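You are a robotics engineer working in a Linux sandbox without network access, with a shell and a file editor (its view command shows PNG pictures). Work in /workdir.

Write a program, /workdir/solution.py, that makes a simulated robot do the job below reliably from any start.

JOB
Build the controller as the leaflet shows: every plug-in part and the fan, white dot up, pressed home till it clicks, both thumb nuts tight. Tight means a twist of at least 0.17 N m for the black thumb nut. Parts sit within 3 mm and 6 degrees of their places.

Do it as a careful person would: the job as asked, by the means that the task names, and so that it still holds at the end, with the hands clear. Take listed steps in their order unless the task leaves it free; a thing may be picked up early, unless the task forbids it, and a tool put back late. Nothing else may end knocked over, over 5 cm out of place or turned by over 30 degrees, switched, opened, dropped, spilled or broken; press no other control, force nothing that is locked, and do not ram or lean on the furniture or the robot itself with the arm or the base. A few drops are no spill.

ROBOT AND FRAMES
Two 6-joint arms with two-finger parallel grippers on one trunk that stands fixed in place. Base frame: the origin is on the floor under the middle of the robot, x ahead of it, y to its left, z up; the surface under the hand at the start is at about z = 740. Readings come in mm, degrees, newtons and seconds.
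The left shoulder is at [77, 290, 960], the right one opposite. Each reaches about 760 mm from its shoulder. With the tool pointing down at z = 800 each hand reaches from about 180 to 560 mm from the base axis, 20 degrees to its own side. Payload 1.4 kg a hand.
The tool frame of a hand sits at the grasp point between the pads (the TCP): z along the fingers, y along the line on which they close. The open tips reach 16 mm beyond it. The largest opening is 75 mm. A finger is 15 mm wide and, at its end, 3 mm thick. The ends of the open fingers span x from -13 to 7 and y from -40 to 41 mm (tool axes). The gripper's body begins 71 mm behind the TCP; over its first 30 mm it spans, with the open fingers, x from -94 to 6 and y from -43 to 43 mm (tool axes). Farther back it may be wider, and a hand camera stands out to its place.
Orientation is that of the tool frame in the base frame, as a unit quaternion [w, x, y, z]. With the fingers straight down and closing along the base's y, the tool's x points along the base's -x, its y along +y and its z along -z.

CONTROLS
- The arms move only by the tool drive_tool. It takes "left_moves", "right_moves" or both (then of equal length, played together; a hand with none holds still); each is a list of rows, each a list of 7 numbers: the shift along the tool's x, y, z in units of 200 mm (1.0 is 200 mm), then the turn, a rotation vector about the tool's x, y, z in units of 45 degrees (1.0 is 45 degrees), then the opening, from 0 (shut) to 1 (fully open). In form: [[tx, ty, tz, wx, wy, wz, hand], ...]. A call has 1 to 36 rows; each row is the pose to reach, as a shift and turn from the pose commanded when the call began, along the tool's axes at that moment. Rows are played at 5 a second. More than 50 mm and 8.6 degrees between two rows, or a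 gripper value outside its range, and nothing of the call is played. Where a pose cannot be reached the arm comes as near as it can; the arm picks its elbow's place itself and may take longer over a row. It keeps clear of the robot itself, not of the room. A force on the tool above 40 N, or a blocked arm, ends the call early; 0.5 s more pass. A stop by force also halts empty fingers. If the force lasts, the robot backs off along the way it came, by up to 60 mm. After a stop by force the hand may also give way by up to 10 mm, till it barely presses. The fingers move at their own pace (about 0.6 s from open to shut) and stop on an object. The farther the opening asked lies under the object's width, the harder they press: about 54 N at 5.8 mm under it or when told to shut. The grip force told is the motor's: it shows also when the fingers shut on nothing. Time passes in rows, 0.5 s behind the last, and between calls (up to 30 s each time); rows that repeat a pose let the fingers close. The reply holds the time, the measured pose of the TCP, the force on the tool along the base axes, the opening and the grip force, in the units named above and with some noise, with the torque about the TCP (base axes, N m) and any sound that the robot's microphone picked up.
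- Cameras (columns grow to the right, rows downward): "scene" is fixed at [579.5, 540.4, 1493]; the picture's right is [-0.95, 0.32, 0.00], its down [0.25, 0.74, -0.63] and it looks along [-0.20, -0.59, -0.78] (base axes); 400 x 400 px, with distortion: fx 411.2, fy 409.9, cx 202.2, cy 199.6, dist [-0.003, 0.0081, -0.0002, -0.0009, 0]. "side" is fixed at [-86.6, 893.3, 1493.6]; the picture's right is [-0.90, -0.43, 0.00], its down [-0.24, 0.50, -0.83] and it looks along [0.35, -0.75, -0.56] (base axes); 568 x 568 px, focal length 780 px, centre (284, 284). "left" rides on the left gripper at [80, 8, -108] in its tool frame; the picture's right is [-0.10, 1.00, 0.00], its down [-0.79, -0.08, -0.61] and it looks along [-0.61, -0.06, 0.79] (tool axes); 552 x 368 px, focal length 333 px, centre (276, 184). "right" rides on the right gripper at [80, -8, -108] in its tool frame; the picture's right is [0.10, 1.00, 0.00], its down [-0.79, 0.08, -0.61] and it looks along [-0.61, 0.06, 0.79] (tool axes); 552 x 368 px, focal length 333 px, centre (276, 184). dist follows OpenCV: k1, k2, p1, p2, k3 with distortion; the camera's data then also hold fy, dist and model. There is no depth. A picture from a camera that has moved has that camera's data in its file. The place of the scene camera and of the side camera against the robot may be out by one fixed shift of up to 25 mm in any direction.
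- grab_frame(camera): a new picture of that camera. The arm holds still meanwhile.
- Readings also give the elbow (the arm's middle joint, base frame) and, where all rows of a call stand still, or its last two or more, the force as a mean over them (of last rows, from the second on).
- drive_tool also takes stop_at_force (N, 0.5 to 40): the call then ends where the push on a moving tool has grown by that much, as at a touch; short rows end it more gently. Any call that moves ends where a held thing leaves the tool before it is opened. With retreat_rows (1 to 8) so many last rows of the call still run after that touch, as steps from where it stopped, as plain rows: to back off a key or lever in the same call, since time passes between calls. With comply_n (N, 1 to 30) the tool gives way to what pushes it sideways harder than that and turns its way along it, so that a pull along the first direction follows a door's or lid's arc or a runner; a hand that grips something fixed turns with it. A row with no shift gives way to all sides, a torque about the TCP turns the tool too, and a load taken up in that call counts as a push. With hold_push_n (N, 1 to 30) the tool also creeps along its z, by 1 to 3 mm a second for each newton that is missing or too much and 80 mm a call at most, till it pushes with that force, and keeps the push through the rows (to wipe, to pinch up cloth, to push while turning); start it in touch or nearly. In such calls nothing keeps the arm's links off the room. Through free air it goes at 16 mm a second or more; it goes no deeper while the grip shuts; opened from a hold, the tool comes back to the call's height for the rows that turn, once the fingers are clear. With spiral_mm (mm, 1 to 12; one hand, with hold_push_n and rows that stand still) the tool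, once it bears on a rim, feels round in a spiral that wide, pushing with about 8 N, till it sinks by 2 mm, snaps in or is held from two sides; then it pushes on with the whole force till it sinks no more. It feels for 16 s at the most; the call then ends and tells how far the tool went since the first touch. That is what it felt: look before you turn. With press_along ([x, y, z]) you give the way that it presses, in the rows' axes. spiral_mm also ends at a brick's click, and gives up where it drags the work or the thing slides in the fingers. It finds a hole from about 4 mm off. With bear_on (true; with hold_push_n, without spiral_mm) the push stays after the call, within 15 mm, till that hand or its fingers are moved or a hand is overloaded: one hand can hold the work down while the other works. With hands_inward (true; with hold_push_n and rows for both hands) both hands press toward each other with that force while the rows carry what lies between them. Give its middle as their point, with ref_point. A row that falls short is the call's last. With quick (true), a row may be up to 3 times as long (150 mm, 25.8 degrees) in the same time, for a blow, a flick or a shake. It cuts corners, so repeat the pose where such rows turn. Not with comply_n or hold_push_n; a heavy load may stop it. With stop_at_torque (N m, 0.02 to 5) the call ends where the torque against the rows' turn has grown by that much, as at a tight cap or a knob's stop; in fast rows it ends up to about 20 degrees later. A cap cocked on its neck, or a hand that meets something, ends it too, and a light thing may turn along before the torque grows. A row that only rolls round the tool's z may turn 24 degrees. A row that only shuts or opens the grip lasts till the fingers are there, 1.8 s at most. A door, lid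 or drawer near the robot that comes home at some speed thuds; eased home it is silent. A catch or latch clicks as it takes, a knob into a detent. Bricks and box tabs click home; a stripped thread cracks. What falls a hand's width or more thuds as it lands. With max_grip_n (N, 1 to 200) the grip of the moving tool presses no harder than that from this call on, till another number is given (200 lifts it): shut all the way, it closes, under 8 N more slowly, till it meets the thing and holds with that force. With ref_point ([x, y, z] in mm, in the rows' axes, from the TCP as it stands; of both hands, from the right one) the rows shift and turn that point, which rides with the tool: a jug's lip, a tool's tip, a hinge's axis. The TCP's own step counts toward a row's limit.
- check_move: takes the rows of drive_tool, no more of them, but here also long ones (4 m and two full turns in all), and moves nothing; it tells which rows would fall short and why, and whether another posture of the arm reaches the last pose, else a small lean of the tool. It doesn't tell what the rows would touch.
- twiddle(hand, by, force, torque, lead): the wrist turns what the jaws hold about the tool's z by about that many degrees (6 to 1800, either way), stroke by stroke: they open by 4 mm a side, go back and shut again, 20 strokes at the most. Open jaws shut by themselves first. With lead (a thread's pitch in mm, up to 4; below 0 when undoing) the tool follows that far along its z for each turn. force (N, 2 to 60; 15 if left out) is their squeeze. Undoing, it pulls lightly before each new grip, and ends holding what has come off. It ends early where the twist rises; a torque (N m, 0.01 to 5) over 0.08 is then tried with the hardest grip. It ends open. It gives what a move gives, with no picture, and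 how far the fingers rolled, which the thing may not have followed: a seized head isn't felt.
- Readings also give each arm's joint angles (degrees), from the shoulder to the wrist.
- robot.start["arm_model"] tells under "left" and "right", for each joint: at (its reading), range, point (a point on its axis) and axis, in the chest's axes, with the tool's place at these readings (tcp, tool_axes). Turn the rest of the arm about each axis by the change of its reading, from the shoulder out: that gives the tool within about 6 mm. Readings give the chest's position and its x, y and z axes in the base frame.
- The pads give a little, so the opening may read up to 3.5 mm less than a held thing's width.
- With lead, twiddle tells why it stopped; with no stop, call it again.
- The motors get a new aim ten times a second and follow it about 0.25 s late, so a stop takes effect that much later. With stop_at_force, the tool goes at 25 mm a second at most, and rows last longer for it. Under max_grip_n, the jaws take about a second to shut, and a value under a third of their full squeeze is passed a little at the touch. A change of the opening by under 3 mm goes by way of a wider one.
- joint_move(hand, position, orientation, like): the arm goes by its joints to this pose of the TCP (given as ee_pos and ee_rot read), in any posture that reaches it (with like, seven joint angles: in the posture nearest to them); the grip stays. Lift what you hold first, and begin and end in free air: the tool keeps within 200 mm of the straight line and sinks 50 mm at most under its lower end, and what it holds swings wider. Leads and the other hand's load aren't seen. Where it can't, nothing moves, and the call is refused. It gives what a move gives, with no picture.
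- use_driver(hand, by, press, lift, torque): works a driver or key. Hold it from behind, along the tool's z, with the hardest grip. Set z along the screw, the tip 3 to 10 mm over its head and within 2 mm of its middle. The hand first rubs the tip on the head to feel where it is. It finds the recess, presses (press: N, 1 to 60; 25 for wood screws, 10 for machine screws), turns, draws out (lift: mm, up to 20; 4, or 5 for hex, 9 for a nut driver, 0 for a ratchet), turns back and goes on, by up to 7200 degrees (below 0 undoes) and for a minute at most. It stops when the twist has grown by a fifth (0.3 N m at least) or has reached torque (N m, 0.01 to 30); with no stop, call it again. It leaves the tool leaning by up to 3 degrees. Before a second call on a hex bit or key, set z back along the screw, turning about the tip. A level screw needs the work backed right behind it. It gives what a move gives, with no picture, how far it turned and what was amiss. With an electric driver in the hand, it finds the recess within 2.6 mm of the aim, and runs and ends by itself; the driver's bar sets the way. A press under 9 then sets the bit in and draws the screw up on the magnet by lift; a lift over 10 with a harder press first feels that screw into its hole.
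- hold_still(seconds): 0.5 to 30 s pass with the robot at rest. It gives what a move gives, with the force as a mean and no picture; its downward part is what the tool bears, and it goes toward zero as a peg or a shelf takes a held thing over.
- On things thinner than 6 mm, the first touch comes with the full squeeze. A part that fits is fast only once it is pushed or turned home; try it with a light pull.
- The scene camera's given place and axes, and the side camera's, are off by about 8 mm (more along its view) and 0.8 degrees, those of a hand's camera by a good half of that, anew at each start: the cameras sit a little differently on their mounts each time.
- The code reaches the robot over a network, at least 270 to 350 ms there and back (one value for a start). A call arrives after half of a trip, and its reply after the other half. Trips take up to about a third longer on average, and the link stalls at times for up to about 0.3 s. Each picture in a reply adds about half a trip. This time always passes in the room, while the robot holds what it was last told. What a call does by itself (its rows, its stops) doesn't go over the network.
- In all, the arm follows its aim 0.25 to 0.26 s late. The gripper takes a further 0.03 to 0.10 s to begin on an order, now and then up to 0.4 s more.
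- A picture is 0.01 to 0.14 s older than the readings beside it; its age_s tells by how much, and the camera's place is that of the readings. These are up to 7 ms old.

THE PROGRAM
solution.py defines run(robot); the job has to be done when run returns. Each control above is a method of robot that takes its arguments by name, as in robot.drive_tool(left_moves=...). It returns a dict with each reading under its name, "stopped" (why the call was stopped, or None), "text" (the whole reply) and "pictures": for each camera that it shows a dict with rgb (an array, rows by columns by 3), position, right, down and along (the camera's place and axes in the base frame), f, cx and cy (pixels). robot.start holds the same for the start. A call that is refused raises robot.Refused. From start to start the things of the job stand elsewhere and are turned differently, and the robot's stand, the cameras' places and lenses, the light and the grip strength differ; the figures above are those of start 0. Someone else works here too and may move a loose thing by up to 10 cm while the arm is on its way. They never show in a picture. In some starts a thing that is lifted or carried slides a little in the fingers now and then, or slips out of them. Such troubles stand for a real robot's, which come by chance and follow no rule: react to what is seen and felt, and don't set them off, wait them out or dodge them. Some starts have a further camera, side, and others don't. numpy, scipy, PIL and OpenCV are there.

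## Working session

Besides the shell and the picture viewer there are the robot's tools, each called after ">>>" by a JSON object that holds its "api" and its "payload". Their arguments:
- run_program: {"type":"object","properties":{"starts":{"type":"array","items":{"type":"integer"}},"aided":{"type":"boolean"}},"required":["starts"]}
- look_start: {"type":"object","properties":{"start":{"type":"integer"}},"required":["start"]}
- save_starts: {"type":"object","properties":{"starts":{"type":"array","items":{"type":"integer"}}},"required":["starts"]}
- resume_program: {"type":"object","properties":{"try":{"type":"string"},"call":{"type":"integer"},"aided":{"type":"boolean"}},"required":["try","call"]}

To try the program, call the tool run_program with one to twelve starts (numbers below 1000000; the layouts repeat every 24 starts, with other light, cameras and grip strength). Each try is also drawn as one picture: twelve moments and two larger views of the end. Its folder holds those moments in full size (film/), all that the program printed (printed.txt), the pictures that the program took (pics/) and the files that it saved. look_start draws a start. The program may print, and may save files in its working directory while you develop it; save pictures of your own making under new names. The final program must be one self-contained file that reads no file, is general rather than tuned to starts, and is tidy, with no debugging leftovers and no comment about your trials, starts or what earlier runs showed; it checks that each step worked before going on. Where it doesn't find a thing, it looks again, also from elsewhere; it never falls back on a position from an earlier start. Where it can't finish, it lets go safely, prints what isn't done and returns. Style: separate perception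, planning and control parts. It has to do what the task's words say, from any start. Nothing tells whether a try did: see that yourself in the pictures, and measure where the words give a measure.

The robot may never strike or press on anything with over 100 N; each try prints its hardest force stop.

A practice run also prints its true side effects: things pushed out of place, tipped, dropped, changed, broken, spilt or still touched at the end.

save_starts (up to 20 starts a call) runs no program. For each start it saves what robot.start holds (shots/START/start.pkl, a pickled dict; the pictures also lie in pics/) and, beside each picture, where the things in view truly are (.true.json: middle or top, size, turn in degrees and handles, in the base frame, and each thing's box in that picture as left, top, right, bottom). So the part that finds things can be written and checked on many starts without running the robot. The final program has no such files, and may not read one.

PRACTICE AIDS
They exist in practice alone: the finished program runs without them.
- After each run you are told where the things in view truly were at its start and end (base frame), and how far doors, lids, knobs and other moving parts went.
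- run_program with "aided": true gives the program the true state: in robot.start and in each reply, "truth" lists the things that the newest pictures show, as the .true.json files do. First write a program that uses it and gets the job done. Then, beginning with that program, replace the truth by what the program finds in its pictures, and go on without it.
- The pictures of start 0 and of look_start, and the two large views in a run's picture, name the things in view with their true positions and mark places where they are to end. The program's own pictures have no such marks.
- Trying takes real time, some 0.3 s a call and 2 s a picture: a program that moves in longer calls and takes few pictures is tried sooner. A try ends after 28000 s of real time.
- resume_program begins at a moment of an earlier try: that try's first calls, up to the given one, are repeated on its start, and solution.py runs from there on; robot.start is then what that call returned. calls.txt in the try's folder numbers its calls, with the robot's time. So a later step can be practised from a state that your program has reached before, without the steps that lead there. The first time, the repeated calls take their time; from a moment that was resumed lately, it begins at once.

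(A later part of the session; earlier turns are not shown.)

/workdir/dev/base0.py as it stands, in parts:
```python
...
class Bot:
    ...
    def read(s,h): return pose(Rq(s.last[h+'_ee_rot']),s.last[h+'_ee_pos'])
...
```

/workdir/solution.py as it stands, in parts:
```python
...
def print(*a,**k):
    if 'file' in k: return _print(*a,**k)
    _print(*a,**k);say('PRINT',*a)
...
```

```bash
cd /workdir/dev && cp -r src src_034 && cat src/40_edges.py src/50_world.py
```

```text
# ======================================================================================================================
# Perception: fitting shapes to the edges in pictures
# ======================================================================================================================

HUES = {GREEN: (-0.65, 1, -0.35), YELLOW: (0.6, 0.4, -1), ORANGE: (1, -0.3, -0.7), RED: (1, -0.6, -0.4),
        PURPLE: (0.45, -1, 0.55), BLUE: (-0.6, -0.4, 1)}
LIGHTNESS = {BLACK: 0, HOLE: 0, GREY: 1, OTHER: 2, WHITE: 3, IVORY: 3}


def contrast_table():
    """For the stuffs inside and outside of an edge: the colour direction in which the inside exceeds the outside.

    A row of zeros stands for an edge of unknown sign."""
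    table = np.zeros((MIRROR + 1, MIRROR + 1, 3))
    for inside, outside in itertools.permutations(range(MIRROR), 2):
        if inside in HUES or outside in HUES:
            table[inside, outside] = unit(np.subtract(HUES.get(inside, (0, 0, 0)), HUES.get(outside, (0, 0, 0))))
        elif inside in LIGHTNESS and outside in LIGHTNESS:
            table[inside, outside] = np.sign(LIGHTNESS[inside] - LIGHTNESS[outside]) / 3
    return table


CONTRAST = contrast_table()


def sample(image, pixels):
    pixels = np.asarray(pixels, np.float32)
    grid = pixels.reshape(len(pixels), -1, 2)
    found = cv2.remap(image, grid[..., 0], grid[..., 1], cv2.INTER_LINEAR, borderMode=cv2.BORDER_REPLICATE)
    return found.reshape(pixels.shape[:-1] + image.shape[2:])


class Picture:
    """One picture of a hand's camera. `free` is 1 where it shows the room and not the hand."""

    def __init__(self, data):
        self.rgb = np.asarray(data['rgb'], np.float32)
        self.smooth = cv2.GaussianBlur(self.rgb, (0, 0), 0.6)
        self.f = float(data['f'])
        self.centre = np.array([data['cx'], data['cy']]) - 0.5
        self.height, self.width = self.rgb.shape[:2]
        self.free = np.ones((self.height, self.width), np.float32)
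        u, _, v = np.linalg.svd(np.array([data['right'], data['down'], data['along']], float).T)
        self.camera = pose(u @ v, data['position'])
        self.likenesses = {}

    def fill(self, mask, corners, value):
        """Paints a convex solid whose corners are given in the camera's frame."""
        if corners[:, 2].max() > 20:
            hull = cv2.convexHull(np.round(np.clip(self.project(corners), -4000, 4000) * 8).astype(np.int32))
            cv2.fillConvexPoly(mask, hull, value, shift=3)

    def silhouette(self, shape, X, grow=0):
        mask = np.zeros((self.height, self.width), np.uint8)
        for solid in shape.solids:
            self.fill(mask, apply(X, solid.corners), 1)
        return cv2.dilate(mask, np.ones((2 * grow + 1,) * 2, np.uint8)) > 0

    def cover(self, shape, X, grow=2):
        self.free[self.silhouette(shape, X, grow)] = 0

    def project(self, points):
        points = np.asarray(points)
        return points[..., :2] / np.maximum(points[..., 2:], 1.0) * self.f + self.centre

    def rays(self, pixels):
        pixels = np.asarray(pixels, float)
        return np.concatenate([(pixels - self.centre) / self.f, np.ones(pixels.shape[:-1] + (1,))], -1)

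    def shows(self, pixels, border=2):
        pixels = np.asarray(pixels)
        inside = (pixels > border).all(-1) & (pixels < [self.width - 1 - border, self.height - 1 - border]).all(-1)
        return inside & (sample(self.free, pixels) > 0.99) if len(pixels) else inside


class Outline:
    """Points on those edges of a shape that a picture should show if the shape is at X in the camera's frame.

    `others` are (shape, pose in the camera's frame) of things that may hide it or lie behind it."""

    def __init__(self, picture, shape, X, others=(), spacing=3.0, creases=False, margin=1.6):
        self.picture = picture
        eye = inv(X)[:3, 3]
        facing = shape.planes[:, :3] @ eye > shape.planes[:, 3]
        a, b, f, g = shape.edges.T
        crease = facing[f] & facing[g] & ((shape.planes[f, :3] * shape.planes[g, :3]).sum(1) < 0.3) & creases
        corners = apply(X, shape.corners)
        pixels = picture.project(corners)
        chosen = np.flatnonzero(((facing[f] != facing[g]) | crease) & (corners[a, 2] > 30) & (corners[b, 2] > 30))
        lengths = np.minimum(np.linalg.norm(pixels[a[chosen]] - pixels[b[chosen]], axis=1), 900)
        counts = np.diff(np.round(np.r_[0, np.cumsum(lengths)] / spacing)).astype(int)
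        edge = np.repeat(chosen, counts)
        share = (np.arange(len(edge)) - np.repeat(np.cumsum(counts) - counts, counts) + 0.5) / np.repeat(counts, counts)
        points = shape.corners[a[edge]] + share[:, None] * (shape.corners[b[edge]] - shape.corners[a[edge]])
        at = picture.project(apply(X, points))
        seen = picture.shows(at)
        edge, share, points, at = edge[seen], share[seen], points[seen], at[seen]
        normal = unit(pixels[b[edge]] - pixels[a[edge]])[:, ::-1] * [1, -1]
        depth = apply(X, points)[:, 2]
        owner = shape.edge_owner[edge]

        def hit(offset):
            rays = picture.rays(at + offset * normal)
            solid, reach = shape.cast(eye, rays @ X[:3, :3])
            stuff = shape.stuff[solid]
            for other, Y in others:
                solid_2, reach_2 = other.cast(inv(Y)[:3, 3], rays @ Y[:3, :3])
                nearer = reach_2 < reach
                solid, stuff = np.where(nearer, -2, solid), np.where(nearer, other.stuff[solid_2], stuff)
                reach = np.minimum(reach, reach_2)
            return solid, stuff, reach

        (solid_m, stuff_m, reach_m), (solid_p, stuff_p, reach_p) = hit(-0.1), hit(0.1)
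        own_m = (solid_m == owner) & (np.abs(reach_m - depth) < 1.5)
        own_p = (solid_p == owner) & (np.abs(reach_p - depth) < 1.5)
        good = np.where(crease[edge], own_m & own_p, (own_m | own_p) & (stuff_m != stuff_p))
        good &= (hit(-margin)[1] == stuff_m) & (hit(margin)[1] == stuff_p)
        good &= (stuff_m != MIRROR) & (stuff_p != MIRROR)
        flip = own_p & ~own_m
        self.edge, self.share, self.points = edge[good], share[good], points[good]
        self.along = unit(shape.corners[b[edge]] - shape.corners[a[edge]])[good] * np.where(flip, -1, 1)[good, None]
        self.inside, self.outside = np.where(flip, stuff_p, stuff_m)[good], np.where(flip, stuff_m, stuff_p)[good]

    def locate(self, X):
        """The points in the camera's frame, their pixels, and the outward normals in the picture."""
        points = apply(X, self.points)
        at = self.picture.project(points)
        ahead = self.picture.project(points + self.along @ X[:3, :3].T)
        return points, at, unit(ahead - at)[:, ::-1] * [1, -1]

    def response(self, drop):
        """How well each point's fall of colour across its edge (points along the first axis) suits the stuffs there.

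        The shaded side of a spacer may be darker than the table."""
        direction = CONTRAST[self.inside, self.outside][:, None]
        signed = direction.any(2) & ((self.inside != IVORY) | (self.outside != OTHER))[:, None]
        return np.where(signed, (drop * direction).sum(2), np.linalg.norm(drop, axis=2) / np.sqrt(3))

    def slide(self, X, prior):
        """The pose, within the prior, that shifts the outline as a whole best onto edges."""
        _, at, normal = self.locate(X)
        middle = self.points.mean(0)
        ray = apply(X, middle)
        J = np.c_[np.eye(2), -ray[:2] / ray[2]] * (self.picture.f / ray[2]) @ X[:3, :3] @ np.c_[np.eye(3), -skew(middle) * RAD]
        doubt = J @ prior @ J.T + np.eye(2) * 0.1
        steps = np.arange(-32, 33) * 1.5
        shifts = np.stack(np.meshgrid(steps, steps), -1).reshape(-1, 2)
        distance = (shifts @ np.linalg.inv(doubt) * shifts).sum(1)
        shifts, distance = shifts[distance < 12], distance[distance < 12]
        pixels, across = at[:, None] + shifts, 1.5 * normal[:, None]
        drop = sample(self.picture.smooth, pixels - across) - sample(self.picture.smooth, pixels + across)
        score = (np.clip(self.response(drop), -5, 25) * self.picture.shows(pixels)).mean(0) * (1 - 0.02 * distance)
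        return X @ untwist(prior @ J.T @ np.linalg.solve(doubt, shifts[score.argmax()]))

    def search(self, X, reach):
        """Looks for each point's edge within `reach` pixels; keeps where it was found and how far it is to be trusted."""
        _, at, normal = self.locate(X)
        if not len(at):
            self.found, self.normal, self.trust = at, normal, np.zeros(0)
            return
        steps = np.arange(-reach - 1.5, reach + 1.51, 0.5)
        line = at[:, None] + steps[None, :, None] * normal[:, None]
        side = (normal[:, ::-1] * [1, -1])[:, None] * 0.8
        profile = (sample(self.picture.smooth, line - side) + sample(self.picture.smooth, line + side)) / 2
        response = self.response(profile[:, :-4] - profile[:, 4:])
        middle, offsets = response[:, 1:-1], steps[3:-3]
        peaks = (middle >= response[:, :-2]) & (middle > response[:, 2:]) & self.picture.shows(line[:, 3:-3])
        strength = np.where(peaks, np.maximum(middle, 0), 0)
        k = (np.sqrt(strength) * np.exp(-0.5 * (offsets / reach) ** 2)).argmax(1)
        rows = np.arange(len(k))
        before, peak, after = response[rows, k], response[rows, k + 1], response[rows, k + 2]
        fine = np.clip(0.25 * (before - after) / np.minimum(before - 2 * peak + after, -1e-6), -0.5, 0.5)
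        self.found, self.normal = at + (offsets[k] + fine)[:, None] * normal, normal
        self.trust = np.clip((strength[rows, k] - 3) / 12, 0, 1)

    def misfit(self, X):
        """Each point's distance from its edge in pixels, and its change with a twist of the shape in its own frame."""
        points = apply(X, self.points)
        error = ((self.picture.project(points) - self.found) * self.normal).sum(1)
        pull = np.c_[self.normal, -(self.normal * points[:, :2]).sum(1) / points[:, 2]] * (self.picture.f / points[:, 2:])
        pull = pull @ X[:3, :3]
        return error, np.c_[pull, np.cross(self.points, pull) * RAD]

    def equations(self, X, scale):
        """Robust normal equations for that twist. They allow that blur moves all edges a little inward or outward."""
        error, J = self.misfit(X)
        J = np.c_[J, np.ones(len(J)), -error]
        weight = self.trust / (1 + (error / scale) ** 2) ** 2 / max(scale, 1.0) ** 2
        N = (J * weight[:, None]).T @ J
        N = N - np.outer(N[6], N[6]) / (N[6, 6] + 1 / 0.3 ** 2)
        return N[:6, :6], N[:6, 7]

    def support(self, X, tolerance=0.8):
        """The share of the points that lie on an edge."""
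        if not len(self.points):
            return 0.0
        return float(np.mean(np.minimum(3 * self.trust, 1) * np.exp(-0.5 * (self.misfit(X)[0] / tolerance) ** 2)))


class Fit:
    """Refines the pose X of a shape in the camera's frame. `prior` is the covariance of X's twist in its own frame.

    It sets out from the `guess`, or else from where the outline as a whole fits best. It keeps the pose, its `twist` from X,
    the `information` that the picture gives about it, and the outline's `support`."""

    def __init__(self, picture, shape, X, prior, others=(), guess=None):
        start, stiffness, X = X, np.linalg.inv(prior), X if guess is None else guess
        spacing = 3.5 if shape.radius > 60 else 2.0
        self.information, self.support = np.zeros((6, 6)), 0.0
        outline = Outline(picture, shape, X, others, 2 * spacing)
        if len(outline.points) > 5:
            X = outline.slide(X, prior) if guess is None else X
            turning = np.sqrt(np.trace(prior[3:, 3:])) * RAD * shape.radius * picture.f / max(X[2, 3], 80)
            for reach in [r for r in (12, 8, 5) if r < 2 + 1.5 * turning] + [3, 2, 2]:
                outline = Outline(picture, shape, X, others, spacing)
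                outline.search(X, reach)
                for scale in (reach, reach / 2, reach / 3):
                    self.information, pull = outline.equations(X, scale)
                    X = X @ untwist(np.linalg.solve(self.information + stiffness, pull - stiffness @ twist(inv(start) @ X)))
            self.support = outline.support(X)
        self.pose, self.twist, self.outline = X, twist(inv(start) @ X), outline
        self.surprise = self.twist @ stiffness @ self.twist
        self.seen = len(outline.points) * spacing

    def good(self, support=0.5):
        return self.seen > 30 and self.support > support and self.surprise < 40


def locate_camera(picture, hand, opening):
    """The camera's pose in the tool frame, from the outline of the open fingers in its own picture."""
    fingers, nominal = Shape(finger_solids(opening, sections=FINGER[:3])), inv(camera_mount(hand))
    picture.free[int(0.64 * picture.height):] = 0
    outline = Outline(picture, fingers, nominal, spacing=4, margin=0.5)
    points, _, normal = outline.locate(nominal)
    shifts = np.array(list(itertools.product(np.arange(-13, 13.1), np.arange(-10.5, 10.6, 0.7), np.arange(-13, 13.1))))
    pixels = picture.project(points + (shifts @ nominal[:3, :3].T)[:, None])
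    grey = np.log(cv2.GaussianBlur(picture.rgb.mean(2), (0, 0), 1) + 20)
    rise = np.clip(sample(grey, pixels + 2 * normal) - sample(grey, pixels - 2 * normal), -0.1, 0.35)
    best = shifts[(rise * np.where(outline.points[:, 2] > 5, 2, 1)).sum(1).argmax()]
    fit = Fit(picture, fingers, nominal @ shift(*best), spread(3, 3, 3, 0.2, 0.2, 0.2), guess=nominal @ shift(*best))
    return inv(fit.pose), fit.support


# ======================================================================================================================
# Perception: what is known of the arms and the things
# ======================================================================================================================

class Thing:
    """A thing lies free, rides in a `hand` (at `grip` in the tool frame) or is built onto a `parent` (at `seat`)."""

    def __init__(self, kind, T):
        self.kind, self.shape, self.pose = kind, kind.shape, T
        self.rows = self.hand = self.grip = self.grip_doubt = self.parent = None
        self.seat = np.eye(4)
        self.confirmed = self.built_in = False
        self.misses, self.failures = 0, []

    @property
    def middle(self):
        return apply(self.pose, self.shape.middle)


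class World:
    """One Kalman filter over the errors of both arms and the poses of the things."""

    MEASURING_FLOOR = spread(0.15, 0.15, 0.2, 0.05, 0.05, 0.03)

    def __init__(self):
        self.arms = {hand: ArmModel(hand) for hand in HANDS}
        n = len(ArmModel.SIGMAS)
        self.arm_rows = {hand: np.arange(n) + k * n for k, hand in enumerate(HANDS)}
        self.cov = np.diag(np.tile(ArmModel.SIGMAS, 2) ** 2)
        self.last_joints = {hand: SQUARE_POSTURE for hand in HANDS}
        self.things, self.fixtures, self.rests = [], [(TRUNK, np.eye(4))], []

    def of_kind(self, name):
        return [thing for thing in self.things if thing.kind.name == name]

    def load_of(self, hand):
        return next((thing for thing in self.things if thing.hand == hand), None)

    def one(self, name):
        return next(iter(self.of_kind(name)), None)

    def lacks(self, kind):
        return len(self.of_kind(kind.name)) < kind.count

    def assembly(self):
        """The base and the plates that are built onto it, from the bottom up."""
        return self.of_kind('base') + [thing for name in ('board', 'bridge') for thing in self.of_kind(name) if thing.built_in]

    def frame(self, name):
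        """The pose of a plate of the assembly. That of the base is taken from all plates that are seen on it."""
        own, plates = self.one(name).pose, [plate for plate in self.assembly() if plate.confirmed]
        if name != 'base' or not plates:
            return own
        return own @ untwist(np.mean([twist(inv(own) @ plate.pose @ inv(plate.seat)) for plate in plates], 0))

    def obstacles(self, without=()):
        things = [(SPACER_BERTH if thing.kind.name == 'spacer' and not thing.built_in else thing.shape, thing.pose)
                  for thing in self.things if not thing.hand and thing not in without]
        return things + self.fixtures + [(MAT, holders.pose) for holders in self.of_kind('holders')]

    def inside_mat(self, points):
        """How far each point lies inside the mat's edge."""
        local, edge = apply(inv(self.one('holders').pose), points)[..., :2], MAT.solids[0].corners[:, :2]
        return np.minimum(local - edge.min(0), edge.max(0) - local).min(-1)

    def ground(self, xy):
        """The height of the surface at each place: of the table, the mat, the base, the board or the bridge."""
        height = np.full(np.shape(xy)[:-1], TABLE_TOP, np.float32)
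        plates = [(thing.shape, thing.pose) for thing in self.things if thing.kind.name in ('base', 'board', 'bridge') and not thing.hand]
        for shape, T in [(MAT, self.one('holders').pose)] + plates:
            local, corners = (xy - T[:2, 3]) @ T[:2, :2], shape.solids[0].corners[:, :2]
            height = np.maximum(height, np.float32(T[2, 3]) * ((local > corners.min(0)) & (local < corners.max(0))).all(-1))
        return height

    def put(self, thing, T, doubt):
        """Takes a thing to lie free at T, whatever was known of it."""
        if thing.rows is None:
            thing.rows = np.arange(6) + len(self.cov)
            self.cov = np.pad(self.cov, (0, 6))
        if thing not in self.things:
            self.things.append(thing)
        thing.pose, thing.hand, thing.parent, thing.confirmed, thing.misses = T, None, None, False, 0
        self.cov[thing.rows] = self.cov[:, thing.rows] = 0
        self.loosen(thing, doubt)
        return thing

    def forget(self, thing):
        thing.hand = None
        if thing in self.things:
            self.things.remove(thing)

    def loosen(self, thing, doubt):
        self.cov[np.ix_(thing.rows, thing.rows)] += doubt

    def take(self, thing, hand, found, planned):
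        """A hand has shut on a thing that it `found` at this pose. The pads have drawn it into line, as was `planned`."""
        middle = apply(found, thing.shape.middle)
        middle[1] = apply(planned, thing.shape.middle)[1]
        R = turn_onto(found[:3, :3] @ planned[1, :3], [0, 1, 0]) @ found[:3, :3]
        thing.hand, thing.grip = hand, pose(R, middle - R @ thing.shape.middle)
        thing.grip_doubt = spread(1, 0.4, 0.9, 0.6, 1 if thing.kind.large else 0.5, 0.8, frame=thing.grip)

    def build_in(self, thing, parent, seat):
        """A plate stays a landmark of its own; a small thing goes with its parent from now on."""
        thing.built_in = True
        thing.seat = min(seat @ thing.kind.symmetries, key=lambda turned: abs(wrap(yaw_of(parent.pose @ turned) - yaw_of(thing.pose))))
        if not thing.kind.large:
            thing.parent, thing.pose = parent, parent.pose @ thing.seat

    def correct(self, change):
        for hand, arm in self.arms.items():
            arm.errors += change[self.arm_rows[hand]]
        for thing in self.things:
            thing.pose = thing.pose @ untwist(change[thing.rows])
        for thing in self.things:
            if thing.parent:
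                thing.pose = thing.parent.pose @ thing.seat

    def pin(self, thing, axis, change, sigma):
        """Takes in that one number of a thing's twist has to change by so much."""
        column = self.cov[:, thing.rows[axis]].copy()
        gain = column / (column[thing.rows[axis]] + sigma ** 2)
        self.correct(gain * change)
        self.cov -= np.outer(gain, column)

    def note_move(self, hand, joints):
        """The passing errors of an arm fade as its posture changes, and each joint that moves may take up its play."""
        moved, self.last_joints[hand] = np.abs(joints - self.last_joints[hand]), joints
        rows, kept = self.arm_rows[hand][ArmModel.PASSING], np.exp(-np.linalg.norm(moved) / 70)
        self.arms[hand].errors[ArmModel.PASSING] *= kept
        self.cov[rows] *= kept
        self.cov[:, rows] *= kept
        self.cov[rows, rows] += (1 - kept ** 2) * ArmModel.SIGMAS[ArmModel.PASSING] ** 2 + (0.02 + 0.05 * np.minimum(moved, 1)) ** 2

    def camera(self, picture):
        arm = self.arms[picture.hand]
        return arm.true_pose(picture.joints) @ arm.eye

    def around(self, picture, camera, thing, T):
        """The other things that overlap this one in the picture."""
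        def bearing(shape, P):
            ray = apply(inv(camera) @ P, shape.middle)
            return unit(ray), np.arcsin(min(shape.radius / np.linalg.norm(ray), 1)) / RAD
        ray, size = bearing(thing.shape, T)
        others = [(other, *bearing(other.shape, other.pose)) for other in self.things if other is not thing and not other.hand]
        return [(other.shape, inv(camera) @ other.pose) for other, ray_2, size_2 in others if angle_between(ray, ray_2) < size + size_2]

    def measure(self, picture, thing, extra_doubt=None, guess=None):
        """Fits a free thing to the picture and, if that works, corrects all that is known. Returns the fit."""
        arm, camera = self.arms[picture.hand], self.camera(picture)
        J = np.zeros((6, len(self.cov)))
        J[:, thing.rows] = np.eye(6)
        J[:, self.arm_rows[picture.hand]] = -adjoint(inv(thing.pose) @ camera @ inv(arm.eye)) @ arm.jacobian(picture.joints)
        doubt = J @ self.cov @ J.T + (0 if extra_doubt is None else extra_doubt)
        prior = doubt + self.MEASURING_FLOOR
        fit = Fit(picture, thing.shape, inv(camera) @ thing.pose, prior, self.around(picture, camera, thing, thing.pose), guess)
        if fit.good():
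            if extra_doubt is not None:
                self.loosen(thing, extra_doubt)
            gain = self.cov @ J.T @ np.linalg.inv(prior)
            self.correct(gain @ fit.twist)
            self.cov -= gain @ (prior - np.linalg.inv(np.linalg.inv(prior) + fit.information)) @ gain.T
            self.cov = (self.cov + self.cov.T) / 2
        return fit

    def measure_load(self, picture, thing, fingers):
        """Fits a held thing. It may have slid down in the fingers; a large one may also have swung."""
        arm, fits, to_thing = self.arms[picture.hand], [], adjoint(inv(thing.grip) @ shift(z=10))
        to_camera, fall = inv(arm.eye), np.r_[arm.true_pose(picture.joints)[2, :3] * [4, 0, 4], 0, 0, 0]
        creep, swing = (0.7, 10) if thing.kind.large else (0.2, 1.5)
        for slip, handicap in ((spread(0.3, 0.1, 0.3, 0.1, creep, 0.2), 0), (spread(1.8, 0.5, 1.8, 1, swing, 2) + np.outer(fall, fall), 0.1)):
            prior = thing.grip_doubt + to_thing @ slip @ to_thing.T
            fit = Fit(picture, thing.shape, to_camera @ thing.grip, prior, [(fingers, to_camera)])
            fits.append((fit.support - 0.006 * fit.surprise - handicap, fit, prior))
            if fit.good(0.75) and fit.surprise < 12:
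                break
        _, fit, prior = max(fits, key=lambda entry: entry[0])
        if fit.good():
            thing.grip, thing.grip_doubt = inv(to_camera) @ fit.pose, np.linalg.inv(np.linalg.inv(prior) + fit.information)
        return fit

    def observe(self, picture):
        """Takes in a picture. Marks which of the things in view it confirms, and returns their fits."""
        hand, fits = picture.hand, {}
        to_camera, load = inv(self.arms[hand].eye), self.load_of(hand)
        fingers = Shape(finger_solids(picture.opening))
        self.note_move(hand, picture.joints)
        picture.cover(GRIPPER_FRONT, to_camera)
        if load:
            fits[load] = self.measure_load(picture, load, fingers)
            picture.cover(load.shape, to_camera @ load.grip)
        picture.cover(fingers, to_camera)
        for thing in sorted(self.things, key=lambda t: self.nearness(picture, t), reverse=True):
            if not thing.hand and not thing.parent and self.nearness(picture, thing) > 0:
                fit = self.measure(picture, thing)
                if fit.seen > 30 and not fit.good():
                    fit = self.measure(picture, thing, spread(5, 5, 0.2, 0.2, 0.2, 3 if thing.kind.large else 10, frame=thing.pose))
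                fits[thing] = fit
        for thing, fit in fits.items():
            thing.confirmed = fit.good()
            thing.misses = 0 if thing.confirmed else thing.misses + (fit.seen > 70 and fit.support < 0.25)
        picture.camera = self.camera(picture)
        return fits

    def nearness(self, picture, thing):
        """How large a thing shows in the picture; 0 if too little of it is there to be of use."""
        points = apply(inv(self.camera(picture)) @ thing.pose, thing.shape.points)
        share = np.mean(picture.shows(picture.project(points)) & (points[:, 2] > 40))
        size = thing.shape.radius * picture.f / max(points[:, 2].mean(), 40)
        return share * size if share > (0.25 if thing.kind.large else 0.7) and size > 12 else 0.0
```

```bash
cd /workdir/dev && cat src/55_finder.py src/30_shapes.py
```

```text
# ======================================================================================================================
# Perception: finding the things
# ======================================================================================================================

class Sighting:
    """A pose at which pictures may show a thing. From a `merit` of 1 on they show it clearly."""

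    def __init__(self, kind, T, merit):
        self.pose, self.middle, self.merit, self.clear = T, apply(T, kind.shape.middle), merit, merit >= 1


class Finder:
    """Finds things in pictures and enters them into the world."""

    STANDING = {'holders': MAT_THICKNESS, 'board': MAT_THICKNESS + REST_HEIGHT, 'base': MAT_THICKNESS, 'bridge': MAT_THICKNESS + REST_HEIGHT}
    FARTHEST = 790

    def __init__(self, world):
        self.world = world

    def single_views(self, pictures, kind, bottom, doubt):
        """Where single pictures show a large thing, the clearest first: (length of outline on edges, picture, pose seen from the camera)."""
        swept = [(score, picture, T) for picture in pictures
                 for score, T in sweep(TopView([picture], 5), kind.shape, bottom, yaws=(0, 360 / len(kind.symmetries)))]
        found = []
        for _, picture, T in sorted(swept, key=lambda entry: -entry[0])[:7]:
            guesses = [inv(picture.camera) @ T @ pose(rz(turn)) for turn in range(0, 360 // len(kind.symmetries), 180)]
            fit = max((Fit(picture, kind.shape, X, doubt) for X in guesses), key=lambda fit: fit.support)
            if fit.good(0.55):
                found.append(((fit.support - 0.45) * fit.seen * fit.pose[2, 3] / picture.f, picture, fit.pose))
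        return sorted(found, key=lambda entry: -entry[0])

    def set_up(self, pictures):
        """Finds the large things, and with them the errors of the arms."""
        world = self.world
        sightings = {name: self.single_views(pictures, KINDS[name], TABLE_TOP + height, spread(6, 6, 20, 4, 4, 4))
                     for name, height in self.STANDING.items()}
        for name, height in self.STANDING.items():
            thing, kind = world.one(name), KINDS[name]
            for _, picture, X in sightings[name]:
                world.note_move(picture.hand, picture.joints)
                T = world.camera(picture) @ X
                if thing is None:
                    thing = Thing(kind, T)
                    world.put(thing, resting(kind.shape, rz(yaw_of(T)), *thing.middle[:2], TABLE_TOP + height),
                              spread(40, 40, 0.2 if name == 'holders' else 6, 0.15, 0.15, 8))
                turn = min(kind.symmetries, key=lambda turn: abs(wrap(yaw_of(T @ turn) - yaw_of(thing.pose))))
                world.measure(picture, thing, guess=X @ turn)
        if any(world.lacks(KINDS[name]) for name in self.STANDING):
            return False
        world.rests = [(thing.shape, thing.pose) for thing in world.of_kind('board') + world.of_kind('bridge')]
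        for thing in world.things:
            bottom = thing.pose[2, 3] + thing.shape.low[2] - TABLE_TOP
            world.pin(thing, 2, min(np.array([0, MAT_THICKNESS, MAT_THICKNESS + REST_HEIGHT]) - bottom, key=abs), 0.25)
        for picture in pictures:
            world.observe(picture)
        return True

    def relocate(self, pictures, thing):
        """Finds a large thing anew. What is built together with it has moved along."""
        world, kind = self.world, thing.kind
        together = world.assembly() if thing in world.assembly() else []
        bottom = thing.pose[2, 3] + kind.shape.low[2] if together else TABLE_TOP + MAT_THICKNESS + 4
        for _, picture, X in self.single_views(pictures, kind, bottom, spread(6, 6, 20, 6, 6, 4))[:1]:
            T = picture.camera @ X
            T = min(T @ kind.symmetries, key=lambda turned: abs(wrap(yaw_of(turned) - yaw_of(thing.pose))))
            move = flat(*T[:2, 3], thing.pose[2, 3], yaw_of(T)) @ inv(flat(*thing.pose[:3, 3], yaw_of(thing.pose)))
            for member in together:
                world.put(member, move @ member.pose, spread(3, 3, 0.3, 0.15, 0.15, 1.5))
            if not together:
                world.put(thing, T, spread(3, 3, 4, 2, 2, 1.5))
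            return True
        return False

    def find_fixtures(self, pictures):
        """Enters the leaflet, the green cloth and the blue binder as obstacles."""
        view = TopView(pictures, 3)
        view.allowed = view.xy[..., 0] > self.world.one('holders').middle[0] + 100
        self.world.fixtures += [(STAND, T) for _, T in sweep(view, CARD, TABLE_TOP, yaws=(-30, 30))]
        for stuff, height, taper in ((GREEN, 40, 0.6), (BLUE, 330, 1.0)):
            patches = (view.mean([self.unexplained(picture, stuff) for picture in pictures], TABLE_TOP) > 0.4) & self.open_cells(view)
            patches = cv2.morphologyEx(patches.astype(np.uint8), cv2.MORPH_OPEN, np.ones((7, 7)))
            patches = cv2.dilate(patches, np.ones((7, 7))) if stuff == BLUE else patches
            for contour in cv2.findContours(patches, cv2.RETR_EXTERNAL, cv2.CHAIN_APPROX_SIMPLE)[0]:
                if cv2.contourArea(contour) * view.cell ** 2 > 2600:
                    columns, rows = cv2.approxPolyDP(cv2.convexHull(contour), 1, True)[:, 0].T
                    foot = view.xy[rows, columns]
                    top = foot.mean(0) + taper * (foot - foot.mean(0))
                    solid = Solid([(*p, TABLE_TOP) for p in foot], [(*p, TABLE_TOP + height) for p in top], stuff)
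                    self.world.fixtures.append((Shape([solid]), np.eye(4)))

    def open_cells(self, view):
        """The cells that no tall fixture stands on."""
        points = np.dstack([view.xy, np.full(view.xy.shape[:2], TABLE_TOP + 1)])
        return np.all([shape.distance(apply(inv(T), points)) > 0 for shape, T in self.world.fixtures if shape.high[2] - shape.low[2] > 45], 0)

    def unexplained(self, picture, stuff):
        """The picture's likeness to a stuff, but nowhere above 0 where a known thing accounts for it."""
        alike = (BLACK, HOLE, GREY, METAL, MIRROR) if stuff == BLACK else (stuff,)
        solids = [(apply(thing.pose, solid.corners), solid.stuff) for thing in self.world.things if not thing.hand for solid in thing.shape.solids]
        known = np.zeros(picture.free.shape, np.uint8)
        for corners, own in sorted(solids, key=lambda solid: solid[0][:, 2].max()):
            picture.fill(known, apply(inv(picture.camera), corners), int(own in alike))
        return np.minimum(likeness(picture, stuff), 1 - cv2.dilate(known, np.ones((7, 7))))

    def polish(self, pictures, kind, T, level):
        """Fits a pose to the edges in several pictures. Returns it with the mean share of its outline that lies on edges."""
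        upright = level and abs(T[2, 2]) > 0.99
        doubt = spread(2.5, 2.5, 2, *[1 if upright else 8] * 2, 0.01 if kind.round and upright else 8, frame=T)
        centred = adjoint(shift(*kind.shape.middle))
        doubt, sway, supports = centred @ doubt @ centred.T, spread(0.8, 0.8, 0.8, 0.3, 0.3, 0.3), []
        for picture in pictures + pictures[:1]:
            others = self.world.around(picture, picture.camera, Thing(kind, T), T)
            fit = Fit(picture, kind.shape, inv(picture.camera) @ T, doubt + sway, others)
            supports.append((fit.support - 0.01 * fit.surprise, fit.seen + 1))
            if fit.good(0.35):
                gain = doubt @ np.linalg.inv(doubt + sway)
                T = T @ untwist(gain @ fit.twist)
                doubt = doubt - gain @ (doubt + sway - np.linalg.inv(np.linalg.inv(doubt + sway) + fit.information)) @ gain.T
        supports, weights = zip(*supports[1:])
        return T, np.average(supports, weights=weights)

    @staticmethod
    def dot_first(pictures, kind, T):
        """The pose of a dark thing with a pale dot on its top, turned over if the pictures show that dot on the other side."""
        turned, ring, votes = T @ about(rx(180), kind.shape.middle), np.array([rz(angle)[0] for angle in range(0, 360, 20)]), 0.0
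        for picture, (P, sign) in itertools.product(pictures, ((T, 1), (turned, -1))):
            X = inv(picture.camera) @ P @ shift(z=kind.shape.high[2])
            inner, outer = (np.percentile(np.log(sample(picture.smooth, picture.project(apply(X, radius * ring))).mean(1) + 10), share)
                            for radius, share in ((4, 70), (14, 40)))
            votes += sign * max(-unit(X[:3, 3]) @ X[:3, 2] - 0.2, 0) * np.clip(inner - outer - 0.9, -0.9, 0.9)
        return T if votes >= 0 else turned

    @staticmethod
    def closest(pictures, kind, point):
        """The three pictures that show a thing at the point best."""
        rated = []
        for picture in pictures:
            ring = apply(inv(picture.camera), point + 0.6 * kind.shape.radius * np.vstack([np.eye(3), -np.eye(3)]))
            shown = np.mean(picture.shows(picture.project(ring)))
            if ring[0, 2] > 60 and shown > 0.4:
                rated.append((ring[0, 2] / shown ** 2, picture))
        return [picture for _, picture in sorted(rated, key=lambda entry: entry[0])[:3]]

    def identify(self, pictures, kind, point, leaning):
        """The best sighting of a small thing near the point."""
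        pictures, best = self.closest(pictures, kind, point), (-1, resting(kind.shape, np.eye(3), *point[:2], TABLE_TOP), 0)
        if pictures and kind.colour == IVORY:
            return max([Sighting(kind, *best[1:]), *self.tubes(TopView(pictures, 1.2, point[:2], (70, 70)), kind, 1, point)], key=lambda s: s.merit)
        stuffs = set(kind.shape.stuff) & {kind.colour, BLACK, WHITE}
        evidence = [{stuff: self.unexplained(picture, stuff) for stuff in stuffs} for picture in pictures]
        grounds = self.world.ground(point[:2] + 0.7 * kind.shape.radius * np.array([[0, 0], [1, 0], [-1, 0], [0, 1], [0, -1]]))
        guesses = best_attitudes(pictures, evidence, kind, point, (grounds[0], grounds.min()), leaning) if pictures else ()
        for rank, (score, T, level) in enumerate(guesses):
            if best[2] > 1.3 and rank > 4:
                break
            T, support = self.polish(pictures, kind, self.dot_first(pictures, kind, T) if WHITE in stuffs else T, level)
            if not level and 0.3 < support < 0.65:
                T, support = self.polish(pictures, kind, T, level)
            worth = 0.7 * min(score, 0.9) + support + 0.03 * level * (1 + (T[2, 2] > 0.9))
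            if worth > best[0]:
                best = worth, T, min(support / 0.48, 0.6 + 5 * score)
        return Sighting(kind, *best[1:])

    def tubes(self, view, kind, count, point=None):
        """Sightings of a pale tube, standing or lying, by its edges alone. A close fit earns faint edges some credit."""
        ground, found = self.world.ground(view.xy), []
        for other in self.world.of_kind(kind.name):
            view.allowed &= np.linalg.norm(view.xy - other.middle[:2], axis=2) > 12
        if point is not None:
            view.allowed &= np.linalg.norm(view.xy - point[:2], axis=2) < 25
        for tilt, yaws, needed, credit in ((0, (0, 1), 0.27, 0.4), (90, (0, 180), 0.42, 0.2)):
            for score, T in sweep(view, kind.shape, ground, tilt, yaws, count):
                pictures = self.closest(view.pictures, kind, apply(T, kind.shape.middle))
                fitted, support = self.polish(pictures, kind, T, True) if pictures else (T, 0)
                found.append(Sighting(kind, fitted if support > 0.6 else T, max(score / needed, min(support / 0.77, score / needed + credit))))
        return found

    def spots(self, view, kind, count):
        """Places at which the pictures show the colour of a kind of thing."""
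        height = self.world.ground(view.xy) + kind.shape.middle[2]
        colour = view.mean([np.maximum(self.unexplained(picture, kind.colour), 0) for picture in view.pictures], height)
        size = kind.shape.radius / view.cell
        disc = cv2.getStructuringElement(cv2.MORPH_ELLIPSE, (2 * round(0.7 * size) + 1,) * 2).astype(np.float32)
        inside, around = cv2.filter2D(colour, -1, disc / disc.sum()), cv2.GaussianBlur(colour, (0, 0), 1.3 * size)
        score = cv2.GaussianBlur(inside, (0, 0), 0.2 * size) - 1.3 * around - 0.004
        return [np.r_[view.xy[cell], height[cell]] for cell in view.peaks(score, kind.shape.radius, count)]

    def sightings(self, pictures, kind, leaning=False):
        """Where the pictures may show small things of a kind that are not known yet, the clearest first."""
        view, count = TopView(pictures, 1.5 if kind.colour == IVORY else 2.5), kind.count - len(self.world.of_kind(kind.name)) + 2
        view.allowed = self.open_cells(view) & (view.xy[..., 0] < self.FARTHEST)
        if kind.colour == IVORY:
            found = self.tubes(view, kind, count)
        else:
            found = [self.identify(pictures, kind, point, leaning) for point in self.spots(view, kind, count)]
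        found.sort(key=lambda sighting: -sighting.merit)
        return [s for k, s in enumerate(found) if all(np.linalg.norm(s.middle - other.middle) > 0.8 * kind.shape.radius for other in found[:k])]

    def could_lean(self, thing, T):
        """Whether a thing at T is close to the mat's edge or to anything else."""
        world, inside = self.world, self.world.inside_mat(apply(T, thing.shape.corners))
        others = [(shape, P) for shape, P in world.obstacles([thing]) + world.rests if shape is not MAT]
        points = apply(T, thing.shape.points)
        return inside.min() < 12 and inside.max() > -12 or any(shape.distance(apply(inv(P), points)).min() < 6 for shape, P in others)

    def enter(self, thing, sighting, picture=None):
        """Puts a small thing into the world, and ties it to the camera if one has just seen it."""
        T, shape = sighting.pose, thing.shape
        upright = angle_between(T[:3, 2], UP) < (6.5 if self.could_lean(thing, T) else 25)
        if upright:
            T = pose(turn_onto(T[:3, 2], UP) @ T[:3, :3], T[:3, 3])
            T[:3, 3] += sighting.middle - apply(T, shape.middle)
            ground = float(self.world.ground(sighting.middle[:2]))
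            T[2, 3] = ground if abs(T[2, 3] - ground) < 3.5 else T[2, 3]
        doubt = spread(2, 2, 0.5, 0.5, 0.5, 0.01 if thing.kind.round else 4) if upright else spread(2, 2, 1.5, 3, 3, 3, frame=T)
        self.world.put(thing, T, doubt)
        if picture:
            self.world.measure(picture, thing)
        return thing


# ======================================================================================================================
# The things and the hand
# ======================================================================================================================

OTHER, GREEN, BLACK, GREY, METAL, WHITE, IVORY, YELLOW, ORANGE, RED, PURPLE, BLUE, HOLE, MIRROR = range(14)

TABLE_TOP, MAT_THICKNESS, REST_HEIGHT = 740.0, 9.0, 8.0
PLUGS = {'processor': (42, 8), 'driver': (8, 16), 'fuse': (14, 4.4), 'relay': (13, 9), 'terminal': (12, 8)}
# The sockets on the board, in the leaflet's order.
SOCKETS = [('processor', -44, 34.3), ('driver', -66, -32), ('driver', -30, -32), ('driver', 6, -32),
           ('fuse', 54, 2.1), ('relay', 52, 36.3), ('terminal', 44, -36), ('terminal', 80, -36)]
PLUG_HEIGHT, SOCKET_HEIGHT, FRAME_HEIGHT = 6.5, 7.0, 6.0
POSTS = [(92, 6), (-92, 6)]
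BASE_THICKNESS, POST_TOP, STANDOFF = 6.8, 71.5, 9.2
BOARD_THICKNESS, BRIDGE_THICKNESS = 1.6, 3.0
SPACER_LENGTH, NUT_HEIGHT = 44.5, 14.0


def dot(x, y, diameter, z, stuff, facing=1):
    return rod(x, y, diameter, z, z + 0.02 * facing, stuff, 12 if diameter < 12 else 24)


def board_solids():
    solids = [box(0, 0, 203.5, 111.6, -BOARD_THICKNESS, 0, GREEN), box(10, 10, 26, 26, 0, 20, MIRROR)]
    for kind, x, y in SOCKETS:
        solids += walls(x, y, PLUGS[kind][0] + 5.45, PLUGS[kind][1] + 5.45, 2.2, 0, SOCKET_HEIGHT, BLACK, 0.75)
    return solids + [dot(x, y, 6.9, 0, HOLE) for x, y in POSTS]


def base_solids():
    solids = [box(0, 0, 216, 126, -BASE_THICKNESS, 0, GREY), box(0, -60.25, 216.05, 5.95, -4.5, 0.8, YELLOW)]
    solids += [rod(x, y, 7.8, 0, STANDOFF, METAL, 6, 30) for x in (-88.2, 0, 88.2) for y in (-47.2, 47.2)]
    solids += [rod(x, y, 11.6, 0, STANDOFF, METAL, 6, 30) for x, y in POSTS]
    return solids + [rod(x, y, 5.9, STANDOFF, POST_TOP - 1, METAL, 12) for x, y in POSTS]


def bridge_solids():
    solids = [box(0, 0, 204, 50, -BRIDGE_THICKNESS, 0, WHITE), dot(0, 0, 33.8, 0, OTHER)]
    return solids + [dot(x, 0, 7, 0, HOLE) for x, _ in POSTS] + walls(0, 0, 46.5, 46.5, 2.8, 0, FRAME_HEIGHT, WHITE, 0.8)


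def holder_solids():
    """The empty holders that are fixed on the mat."""
    places = [('fuse', -50, -60), ('terminal', 0, -60), ('terminal', 50, -60), ('driver', -50, 0), ('driver', 0, 0),
              ('driver', 50, 0), ('processor', -20, 55), ('relay', 55, 55)]
    return [wall for kind, x, y in places
            for wall in walls(x, y, PLUGS[kind][0] + 17.5, PLUGS[kind][1] + 17.5, 8.25, 0, 6, BLACK, 0.75)]


def plug_in(kind, *solids):
    return [box(0, 0, *PLUGS[kind], 0, PLUG_HEIGHT, BLACK), *solids]


def bore(diameter, length):
    return [dot(0, 0, diameter, length, HOLE), dot(0, 0, diameter, 0, HOLE, -1)]


class Kind:
    """A sort of thing. It looks the same in `turns` turns about its z.

    Each of `holds` names a block that the fingers may pinch: (axes to close along, x, y, length, width, bottom, top).
    Closing along the `weak_axis` gives a less steady hold."""

    def __init__(self, name, solids, count=1, turns=1, holds=(), colour=None, weak_axis=None):
        self.name, self.shape, self.count, self.colour = name, Shape(solids), count, colour
        self.holds, self.weak_axis = holds, weak_axis
        self.symmetries = np.array([pose(rz(360 * k / turns)) for k in range(turns)])
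        self.round = turns > 4
        self.large = self.shape.radius > 60


KINDS = {kind.name: kind for kind in (
    Kind('holders', holder_solids()),
    Kind('base', base_solids()),
    Kind('board', board_solids(), holds=[('xy', 10, 10, 26, 26, 0, 20)], weak_axis='y'),
    Kind('bridge', bridge_solids(), turns=2, weak_axis='x',
         holds=[('x', 0, 0, 46.5, 30, 0, FRAME_HEIGHT), ('y', 0, 0, 24, 50, -BRIDGE_THICKNESS, 0)]),
    Kind('processor', plug_in('processor', box(0, 0, 52, 22, PLUG_HEIGHT, 8.1, BLUE), box(6.5, 0, 30, 17.6, 8.1, 17.6, METAL),
                              box(-19.5, 0, 11.5, 11.5, 8.1, 17, METAL)),
         holds=[('y', 1, 0, 19, 17.6, 8.1, 17.6), ('y', 0, 0, 16, 22, PLUG_HEIGHT, 8.1), ('x', 0, 0, 52, 16, PLUG_HEIGHT, 8.1)], colour=BLUE),
    Kind('driver', plug_in('driver', box(0, 0, 16, 22, PLUG_HEIGHT, 8.1, PURPLE),
                           *[box(0, 4.2 * k, 13.7, 1.5, 8.1, 19.3, PURPLE) for k in range(-2, 3)]),
         3, 2, [('xy', 0, 0, 13.7, 18.3, 8.1, 19.3), ('xy', 0, 0, 16, 22, PLUG_HEIGHT, 8.1), ('xy', 0, 0, 8, 16, 0, PLUG_HEIGHT)], PURPLE),
    Kind('fuse', plug_in('fuse', box(0, 0, 19, 6, PLUG_HEIGHT, 19.6, RED)), 1, 2, [('xy', 0, 0, 19, 6, PLUG_HEIGHT, 19.6)], RED),
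    Kind('relay', plug_in('relay', box(0, 0, 19, 15.5, PLUG_HEIGHT, 22, YELLOW)), 1, 2, [('xy', 0, 0, 19, 15.5, PLUG_HEIGHT, 22)], YELLOW),
    Kind('terminal', plug_in('terminal', box(0, 0, 16, 12.3, PLUG_HEIGHT, 21.6, ORANGE)),
         2, 2, [('xy', 0, 0, 16, 12.3, PLUG_HEIGHT, 21.6)], ORANGE),
    Kind('spacer', [rod(0, 0, 14, 0, SPACER_LENGTH, IVORY, 20), *bore(7, SPACER_LENGTH)],
         2, 24, [('y', 0, 0, 2, 14, 20, SPACER_LENGTH)], IVORY),
    Kind('nut', [rod(0, 0, 24.9, 4, NUT_HEIGHT, BLACK, 12, 15), rod(0, 0, 14, 0, 4, BLACK, 12, 15), *bore(6.4, NUT_HEIGHT)],
         2, 24, [('y', 0, 0, 4, 23.7, 4, NUT_HEIGHT)], BLACK),
    Kind('fan', [box(0, 0, 39.4, 39.4, 0, 19.5, BLACK), dot(0, 0, 16.8, 19.5, WHITE)], 1, 4, [('y', 0, 0, 24, 39.6, 0, 19.5)], BLACK))}

# The mat with its two pegs, in the frame of the holders.
MAT = Shape([box(236, -36, 638, 278, -MAT_THICKNESS, 0, OTHER)] + [rod(x, -127, 6, 0, 13, OTHER, 6) for x in (-35, 25)])

# The leaflet's card and the room that it takes with its stand; x points away from its printed face.
CARD, STAND = (Shape([Solid(*[[(x, y, z) for x, z in ((0, 0), (139.4, 262.2), (back, bottom))] for y in (-210, 210)], WHITE)])
               for back, bottom in ((139, 259), (190, 0)))
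# The trunk, the slab that carries both arms, and the shoulders, in the base frame.
TRUNK = Shape([box(50, 0, 242, 290, TABLE_TOP, 815, BLACK), box(50, 0, 225, 900, 815, 910, BLACK)]
              + [rod(*SHOULDER[hand][:2], 122, 900, 1036, BLACK) for hand in HANDS])
# The room that is left round a loose spacer, which is hard to see and easy to tip.
SPACER_BERTH = Shape([rod(0, 0, 28, 0, SPACER_LENGTH + 5, IVORY, 12)])

# Sections through a finger, from its tip: z, x from and to, y from and to (counted from half the opening).
FINGER = ((16, -4.5, 6.5, 0.15, 2.8), (-11.2, -28.1, 7.2, 0.5, 7.4), (-47, -74, 8.2, 1.7, 21.8), (-53, -96, 8.2, 1.7, 25),
          (-67, -98, 8.2, 1.7, 25))
GRIPPER_FRONT = Shape([box(-60, 0, 80, 300, -90, -41, BLACK)])
# The gripper's body, the wrist, and the camera with its bracket.
HAND_BODY = Shape([box(-44, 0, 104, 100, -101, -60, BLACK), rod(-44, 0, 70, -200, -101, BLACK, 8), box(30, 0, 80, 24, -128, -116, BLACK),
                   Solid(*[[(91, y, -99.5), (106, y, -118.5), (84, y, -136), (69, y, -116.5)] for y in (-23, 23)], BLACK)])


def finger_solids(opening, play=0.0, sections=FINGER):
    """Both fingers, with the room that they sweep when each opens by `play` more."""
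    solids = []
    for s in (1, -1):
        rings = [[(x, s * (opening / 2 + y), z) for x, y in ((x0, y0), (x1, y0), (x1, y1 + play), (x0, y1 + play))]
                 for z, x0, x1, y0, y1 in sections]
        solids += [Solid(a, b, BLACK) for a, b in zip(rings, rings[1:])]
    return solids


@functools.lru_cache(None)
def finger_shape(opening, play=0.0):
    return Shape(finger_solids(opening, play))


@functools.lru_cache(None)
def hand_shape(opening, play=0.0):
    return Shape(finger_solids(opening, play) + HAND_BODY.solids)
```

```bash
cd /workdir/dev && cat src/20_arm.py; python3 build.py; timeout 60 python3 - <<'EOF'
import ast,collections
src=open('/workdir/solution.py').read();T=ast.parse(src)
uses=collections.Counter()
for n in ast.walk(T):
    if isinstance(n,ast.Name) and isinstance(n.ctx,ast.Load): uses[n.id]+=1
    if isinstance(n,ast.Attribute) and isinstance(n.ctx,ast.Load): uses[n.attr]+=1
defs=set()
for n in ast.walk(T):
    if isinstance(n,(ast.FunctionDef,ast.ClassDef)): defs.add(n.name)
    if isinstance(n,ast.Name) and isinstance(n.ctx,ast.Store): defs.add(n.id)
    if isinstance(n,ast.Attribute) and isinstance(n.ctx,ast.Store): defs.add(n.attr)
print('unused:',sorted(d for d in defs if not uses[d] and not d.startswith('_')))
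EOF
grep -n -i -E "open\(|pickle|truth|debug|trial|start [0-9]|TODO|sleep" /workdir/solution.py
```

```text
# ======================================================================================================================
# The arms' kinematics
# ======================================================================================================================

HANDS = ('left', 'right')
SIDE = {'left': 1, 'right': -1}
DOWN = np.diag([-1.0, 1.0, -1.0])
SHOULDER = {hand: np.array([60, 300 * SIDE[hand], 960.0]) for hand in HANDS}
SQUARE_POSTURE = np.array([0, 0, 90, 90, 90, 0.0])
JOINT_LOW = np.array([-100, -70, 27, -84, 12, -113.0])
JOINT_HIGH = np.array([110, 110, 160, 84, 168, 113.0])
WRIST_IN_TOOL = np.array([-44.0, 0.0, -166.3])
UPPER_ARM, FOREARM, WRIST_LINK = 264.0, np.array([245.0, 0.0, 60.0]), 74.0
FULL_OPENING = 75.0
# Newtons for each mm by which the tool trails its aim, and by which the arm bends beyond what its readings show.
JOINT_STIFFNESS, ARM_STIFFNESS = 2.3, 3.1


def joint_axes(hand):
    s = SIDE[hand]
    return np.array([[0, 0, -s], [0, 1, 0], [0, 1, 0], [0, 1, 0], [s, 0, 0], [0, 0, s]], float)


def link_frames(hand, joints):
    """The frames behind the six joints, and last the tool's."""
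    offsets = (SHOULDER[hand], [20, 0, 0], [0, 0, UPPER_ARM], FOREARM, [0, 0, -WRIST_LINK], [0, 0, 0])
    T, frames = np.eye(4), []
    for axis, offset, angle in zip(joint_axes(hand), offsets, joints - SQUARE_POSTURE):
        T = T @ pose(rot(axis * angle), offset)
        frames.append(T)
    return frames + [T @ pose(DOWN, -DOWN @ WRIST_IN_TOOL)]


def tool_pose(hand, joints):
    return link_frames(hand, joints)[-1]


def joints_for(hand, T):
    """The joint angles (elbow up) that put the tool at a pose, or at each of a stack; the arm is straight if it is too far."""
    s, M = SIDE[hand], T[..., :3, :3] @ DOWN
    wrist = T[..., :3, 3] + T[..., :3, :3] @ WRIST_IN_TOOL - SHOULDER[hand]
    heading = np.arctan2(wrist[..., 1], wrist[..., 0])
    cos, sin = np.cos(heading)[..., None], np.sin(heading)[..., None]
    ahead, across = cos * M[..., 0, :] + sin * M[..., 1, :], cos * M[..., 1, :] - sin * M[..., 0, :]
    pitch = np.arctan2(ahead[..., 2], M[..., 2, 2])
    swing, roll = np.arcsin(np.clip(-across[..., 2], -1, 1)), np.arctan2(across[..., 0], across[..., 1])
    out = np.hypot(wrist[..., 0], wrist[..., 1]) - 20 + WRIST_LINK * np.sin(pitch)
    rise = wrist[..., 2] + WRIST_LINK * np.cos(pitch)
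    span, forearm = np.hypot(out, rise), np.linalg.norm(FOREARM)
    shoulder = np.arctan2(out, rise) - np.arccos(np.clip((UPPER_ARM ** 2 + span ** 2 - forearm ** 2) / (2 * UPPER_ARM * span), -1, 1))
    elbow = np.arccos(np.clip((span ** 2 - UPPER_ARM ** 2 - forearm ** 2) / (2 * UPPER_ARM * forearm), -1, 1))
    elbow = elbow - np.arctan2(FOREARM[0], FOREARM[2])
    return SQUARE_POSTURE + np.stack([-s * heading, shoulder, elbow, pitch - shoulder - elbow, s * swing, s * roll], -1) / RAD


def strain(joints):
    """Near 0 for an easy posture, about 1 at a joint's limit, infinite beyond it."""
    room = np.minimum(joints - JOINT_LOW, JOINT_HIGH - joints)
    return np.where(room.min(-1) >= 0, np.exp(-np.maximum(room, 0) / [10, 10, 14, 7, 10, 8]).sum(-1), np.inf)


def camera_mount(hand):
    """The hand camera's nominal pose in the tool frame."""
    along = unit([-0.6095, -0.0595 * SIDE[hand], 0.7905])
    right = unit([-along[1] / along[0], 1, 0])
    return pose(np.array([right, np.cross(along, right), along]).T, [79.7, 7.8 * SIDE[hand], -107.8])


class ArmModel:
    """Tells where a hand truly is at given joint readings.

    Its errors: six lasting joint offsets, six that pass with the posture, a twist of the shoulder and one of the hand."""

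    SIGMAS = np.array([2.0] * 6 + [0.2] * 6 + [2, 2, 2, 0.4, 0.4, 0.4] + [1.2, 1.2, 1.2, 0.3, 0.3, 0.3])
    PASSING = slice(6, 12)

    def __init__(self, hand):
        self.hand = hand
        self.errors = np.zeros(len(self.SIGMAS))
        self.eye = camera_mount(hand)

    def terms(self):
        lasting, passing, shoulder, wrist = self.errors.reshape(4, 6)
        return shift(*SHOULDER[self.hand]) @ untwist(shoulder) @ shift(*-SHOULDER[self.hand]), lasting + passing, untwist(wrist)

    def true_pose(self, joints):
        stand, offsets, wrist = self.terms()
        return stand @ tool_pose(self.hand, joints + offsets) @ wrist

    def joints_for(self, T):
        stand, offsets, wrist = self.terms()
        joints = joints_for(self.hand, inv(stand) @ T @ inv(wrist))
        return np.where(joints[..., 2:3] > 14, joints - offsets, 0.0)

    def jacobian(self, joints):
        """The tool's twist, in its own frame, for a change of each error."""
        *frames, tool = link_frames(self.hand, joints + self.terms()[1])
        turns = np.array([adjoint(inv(tool) @ frame)[:, 3:] @ axis for frame, axis in zip(frames, joint_axes(self.hand))]).T
        return np.hstack([turns, turns, adjoint(inv(tool) @ shift(*SHOULDER[self.hand])), np.eye(6)])


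2427 lines
unused: ['run']
```

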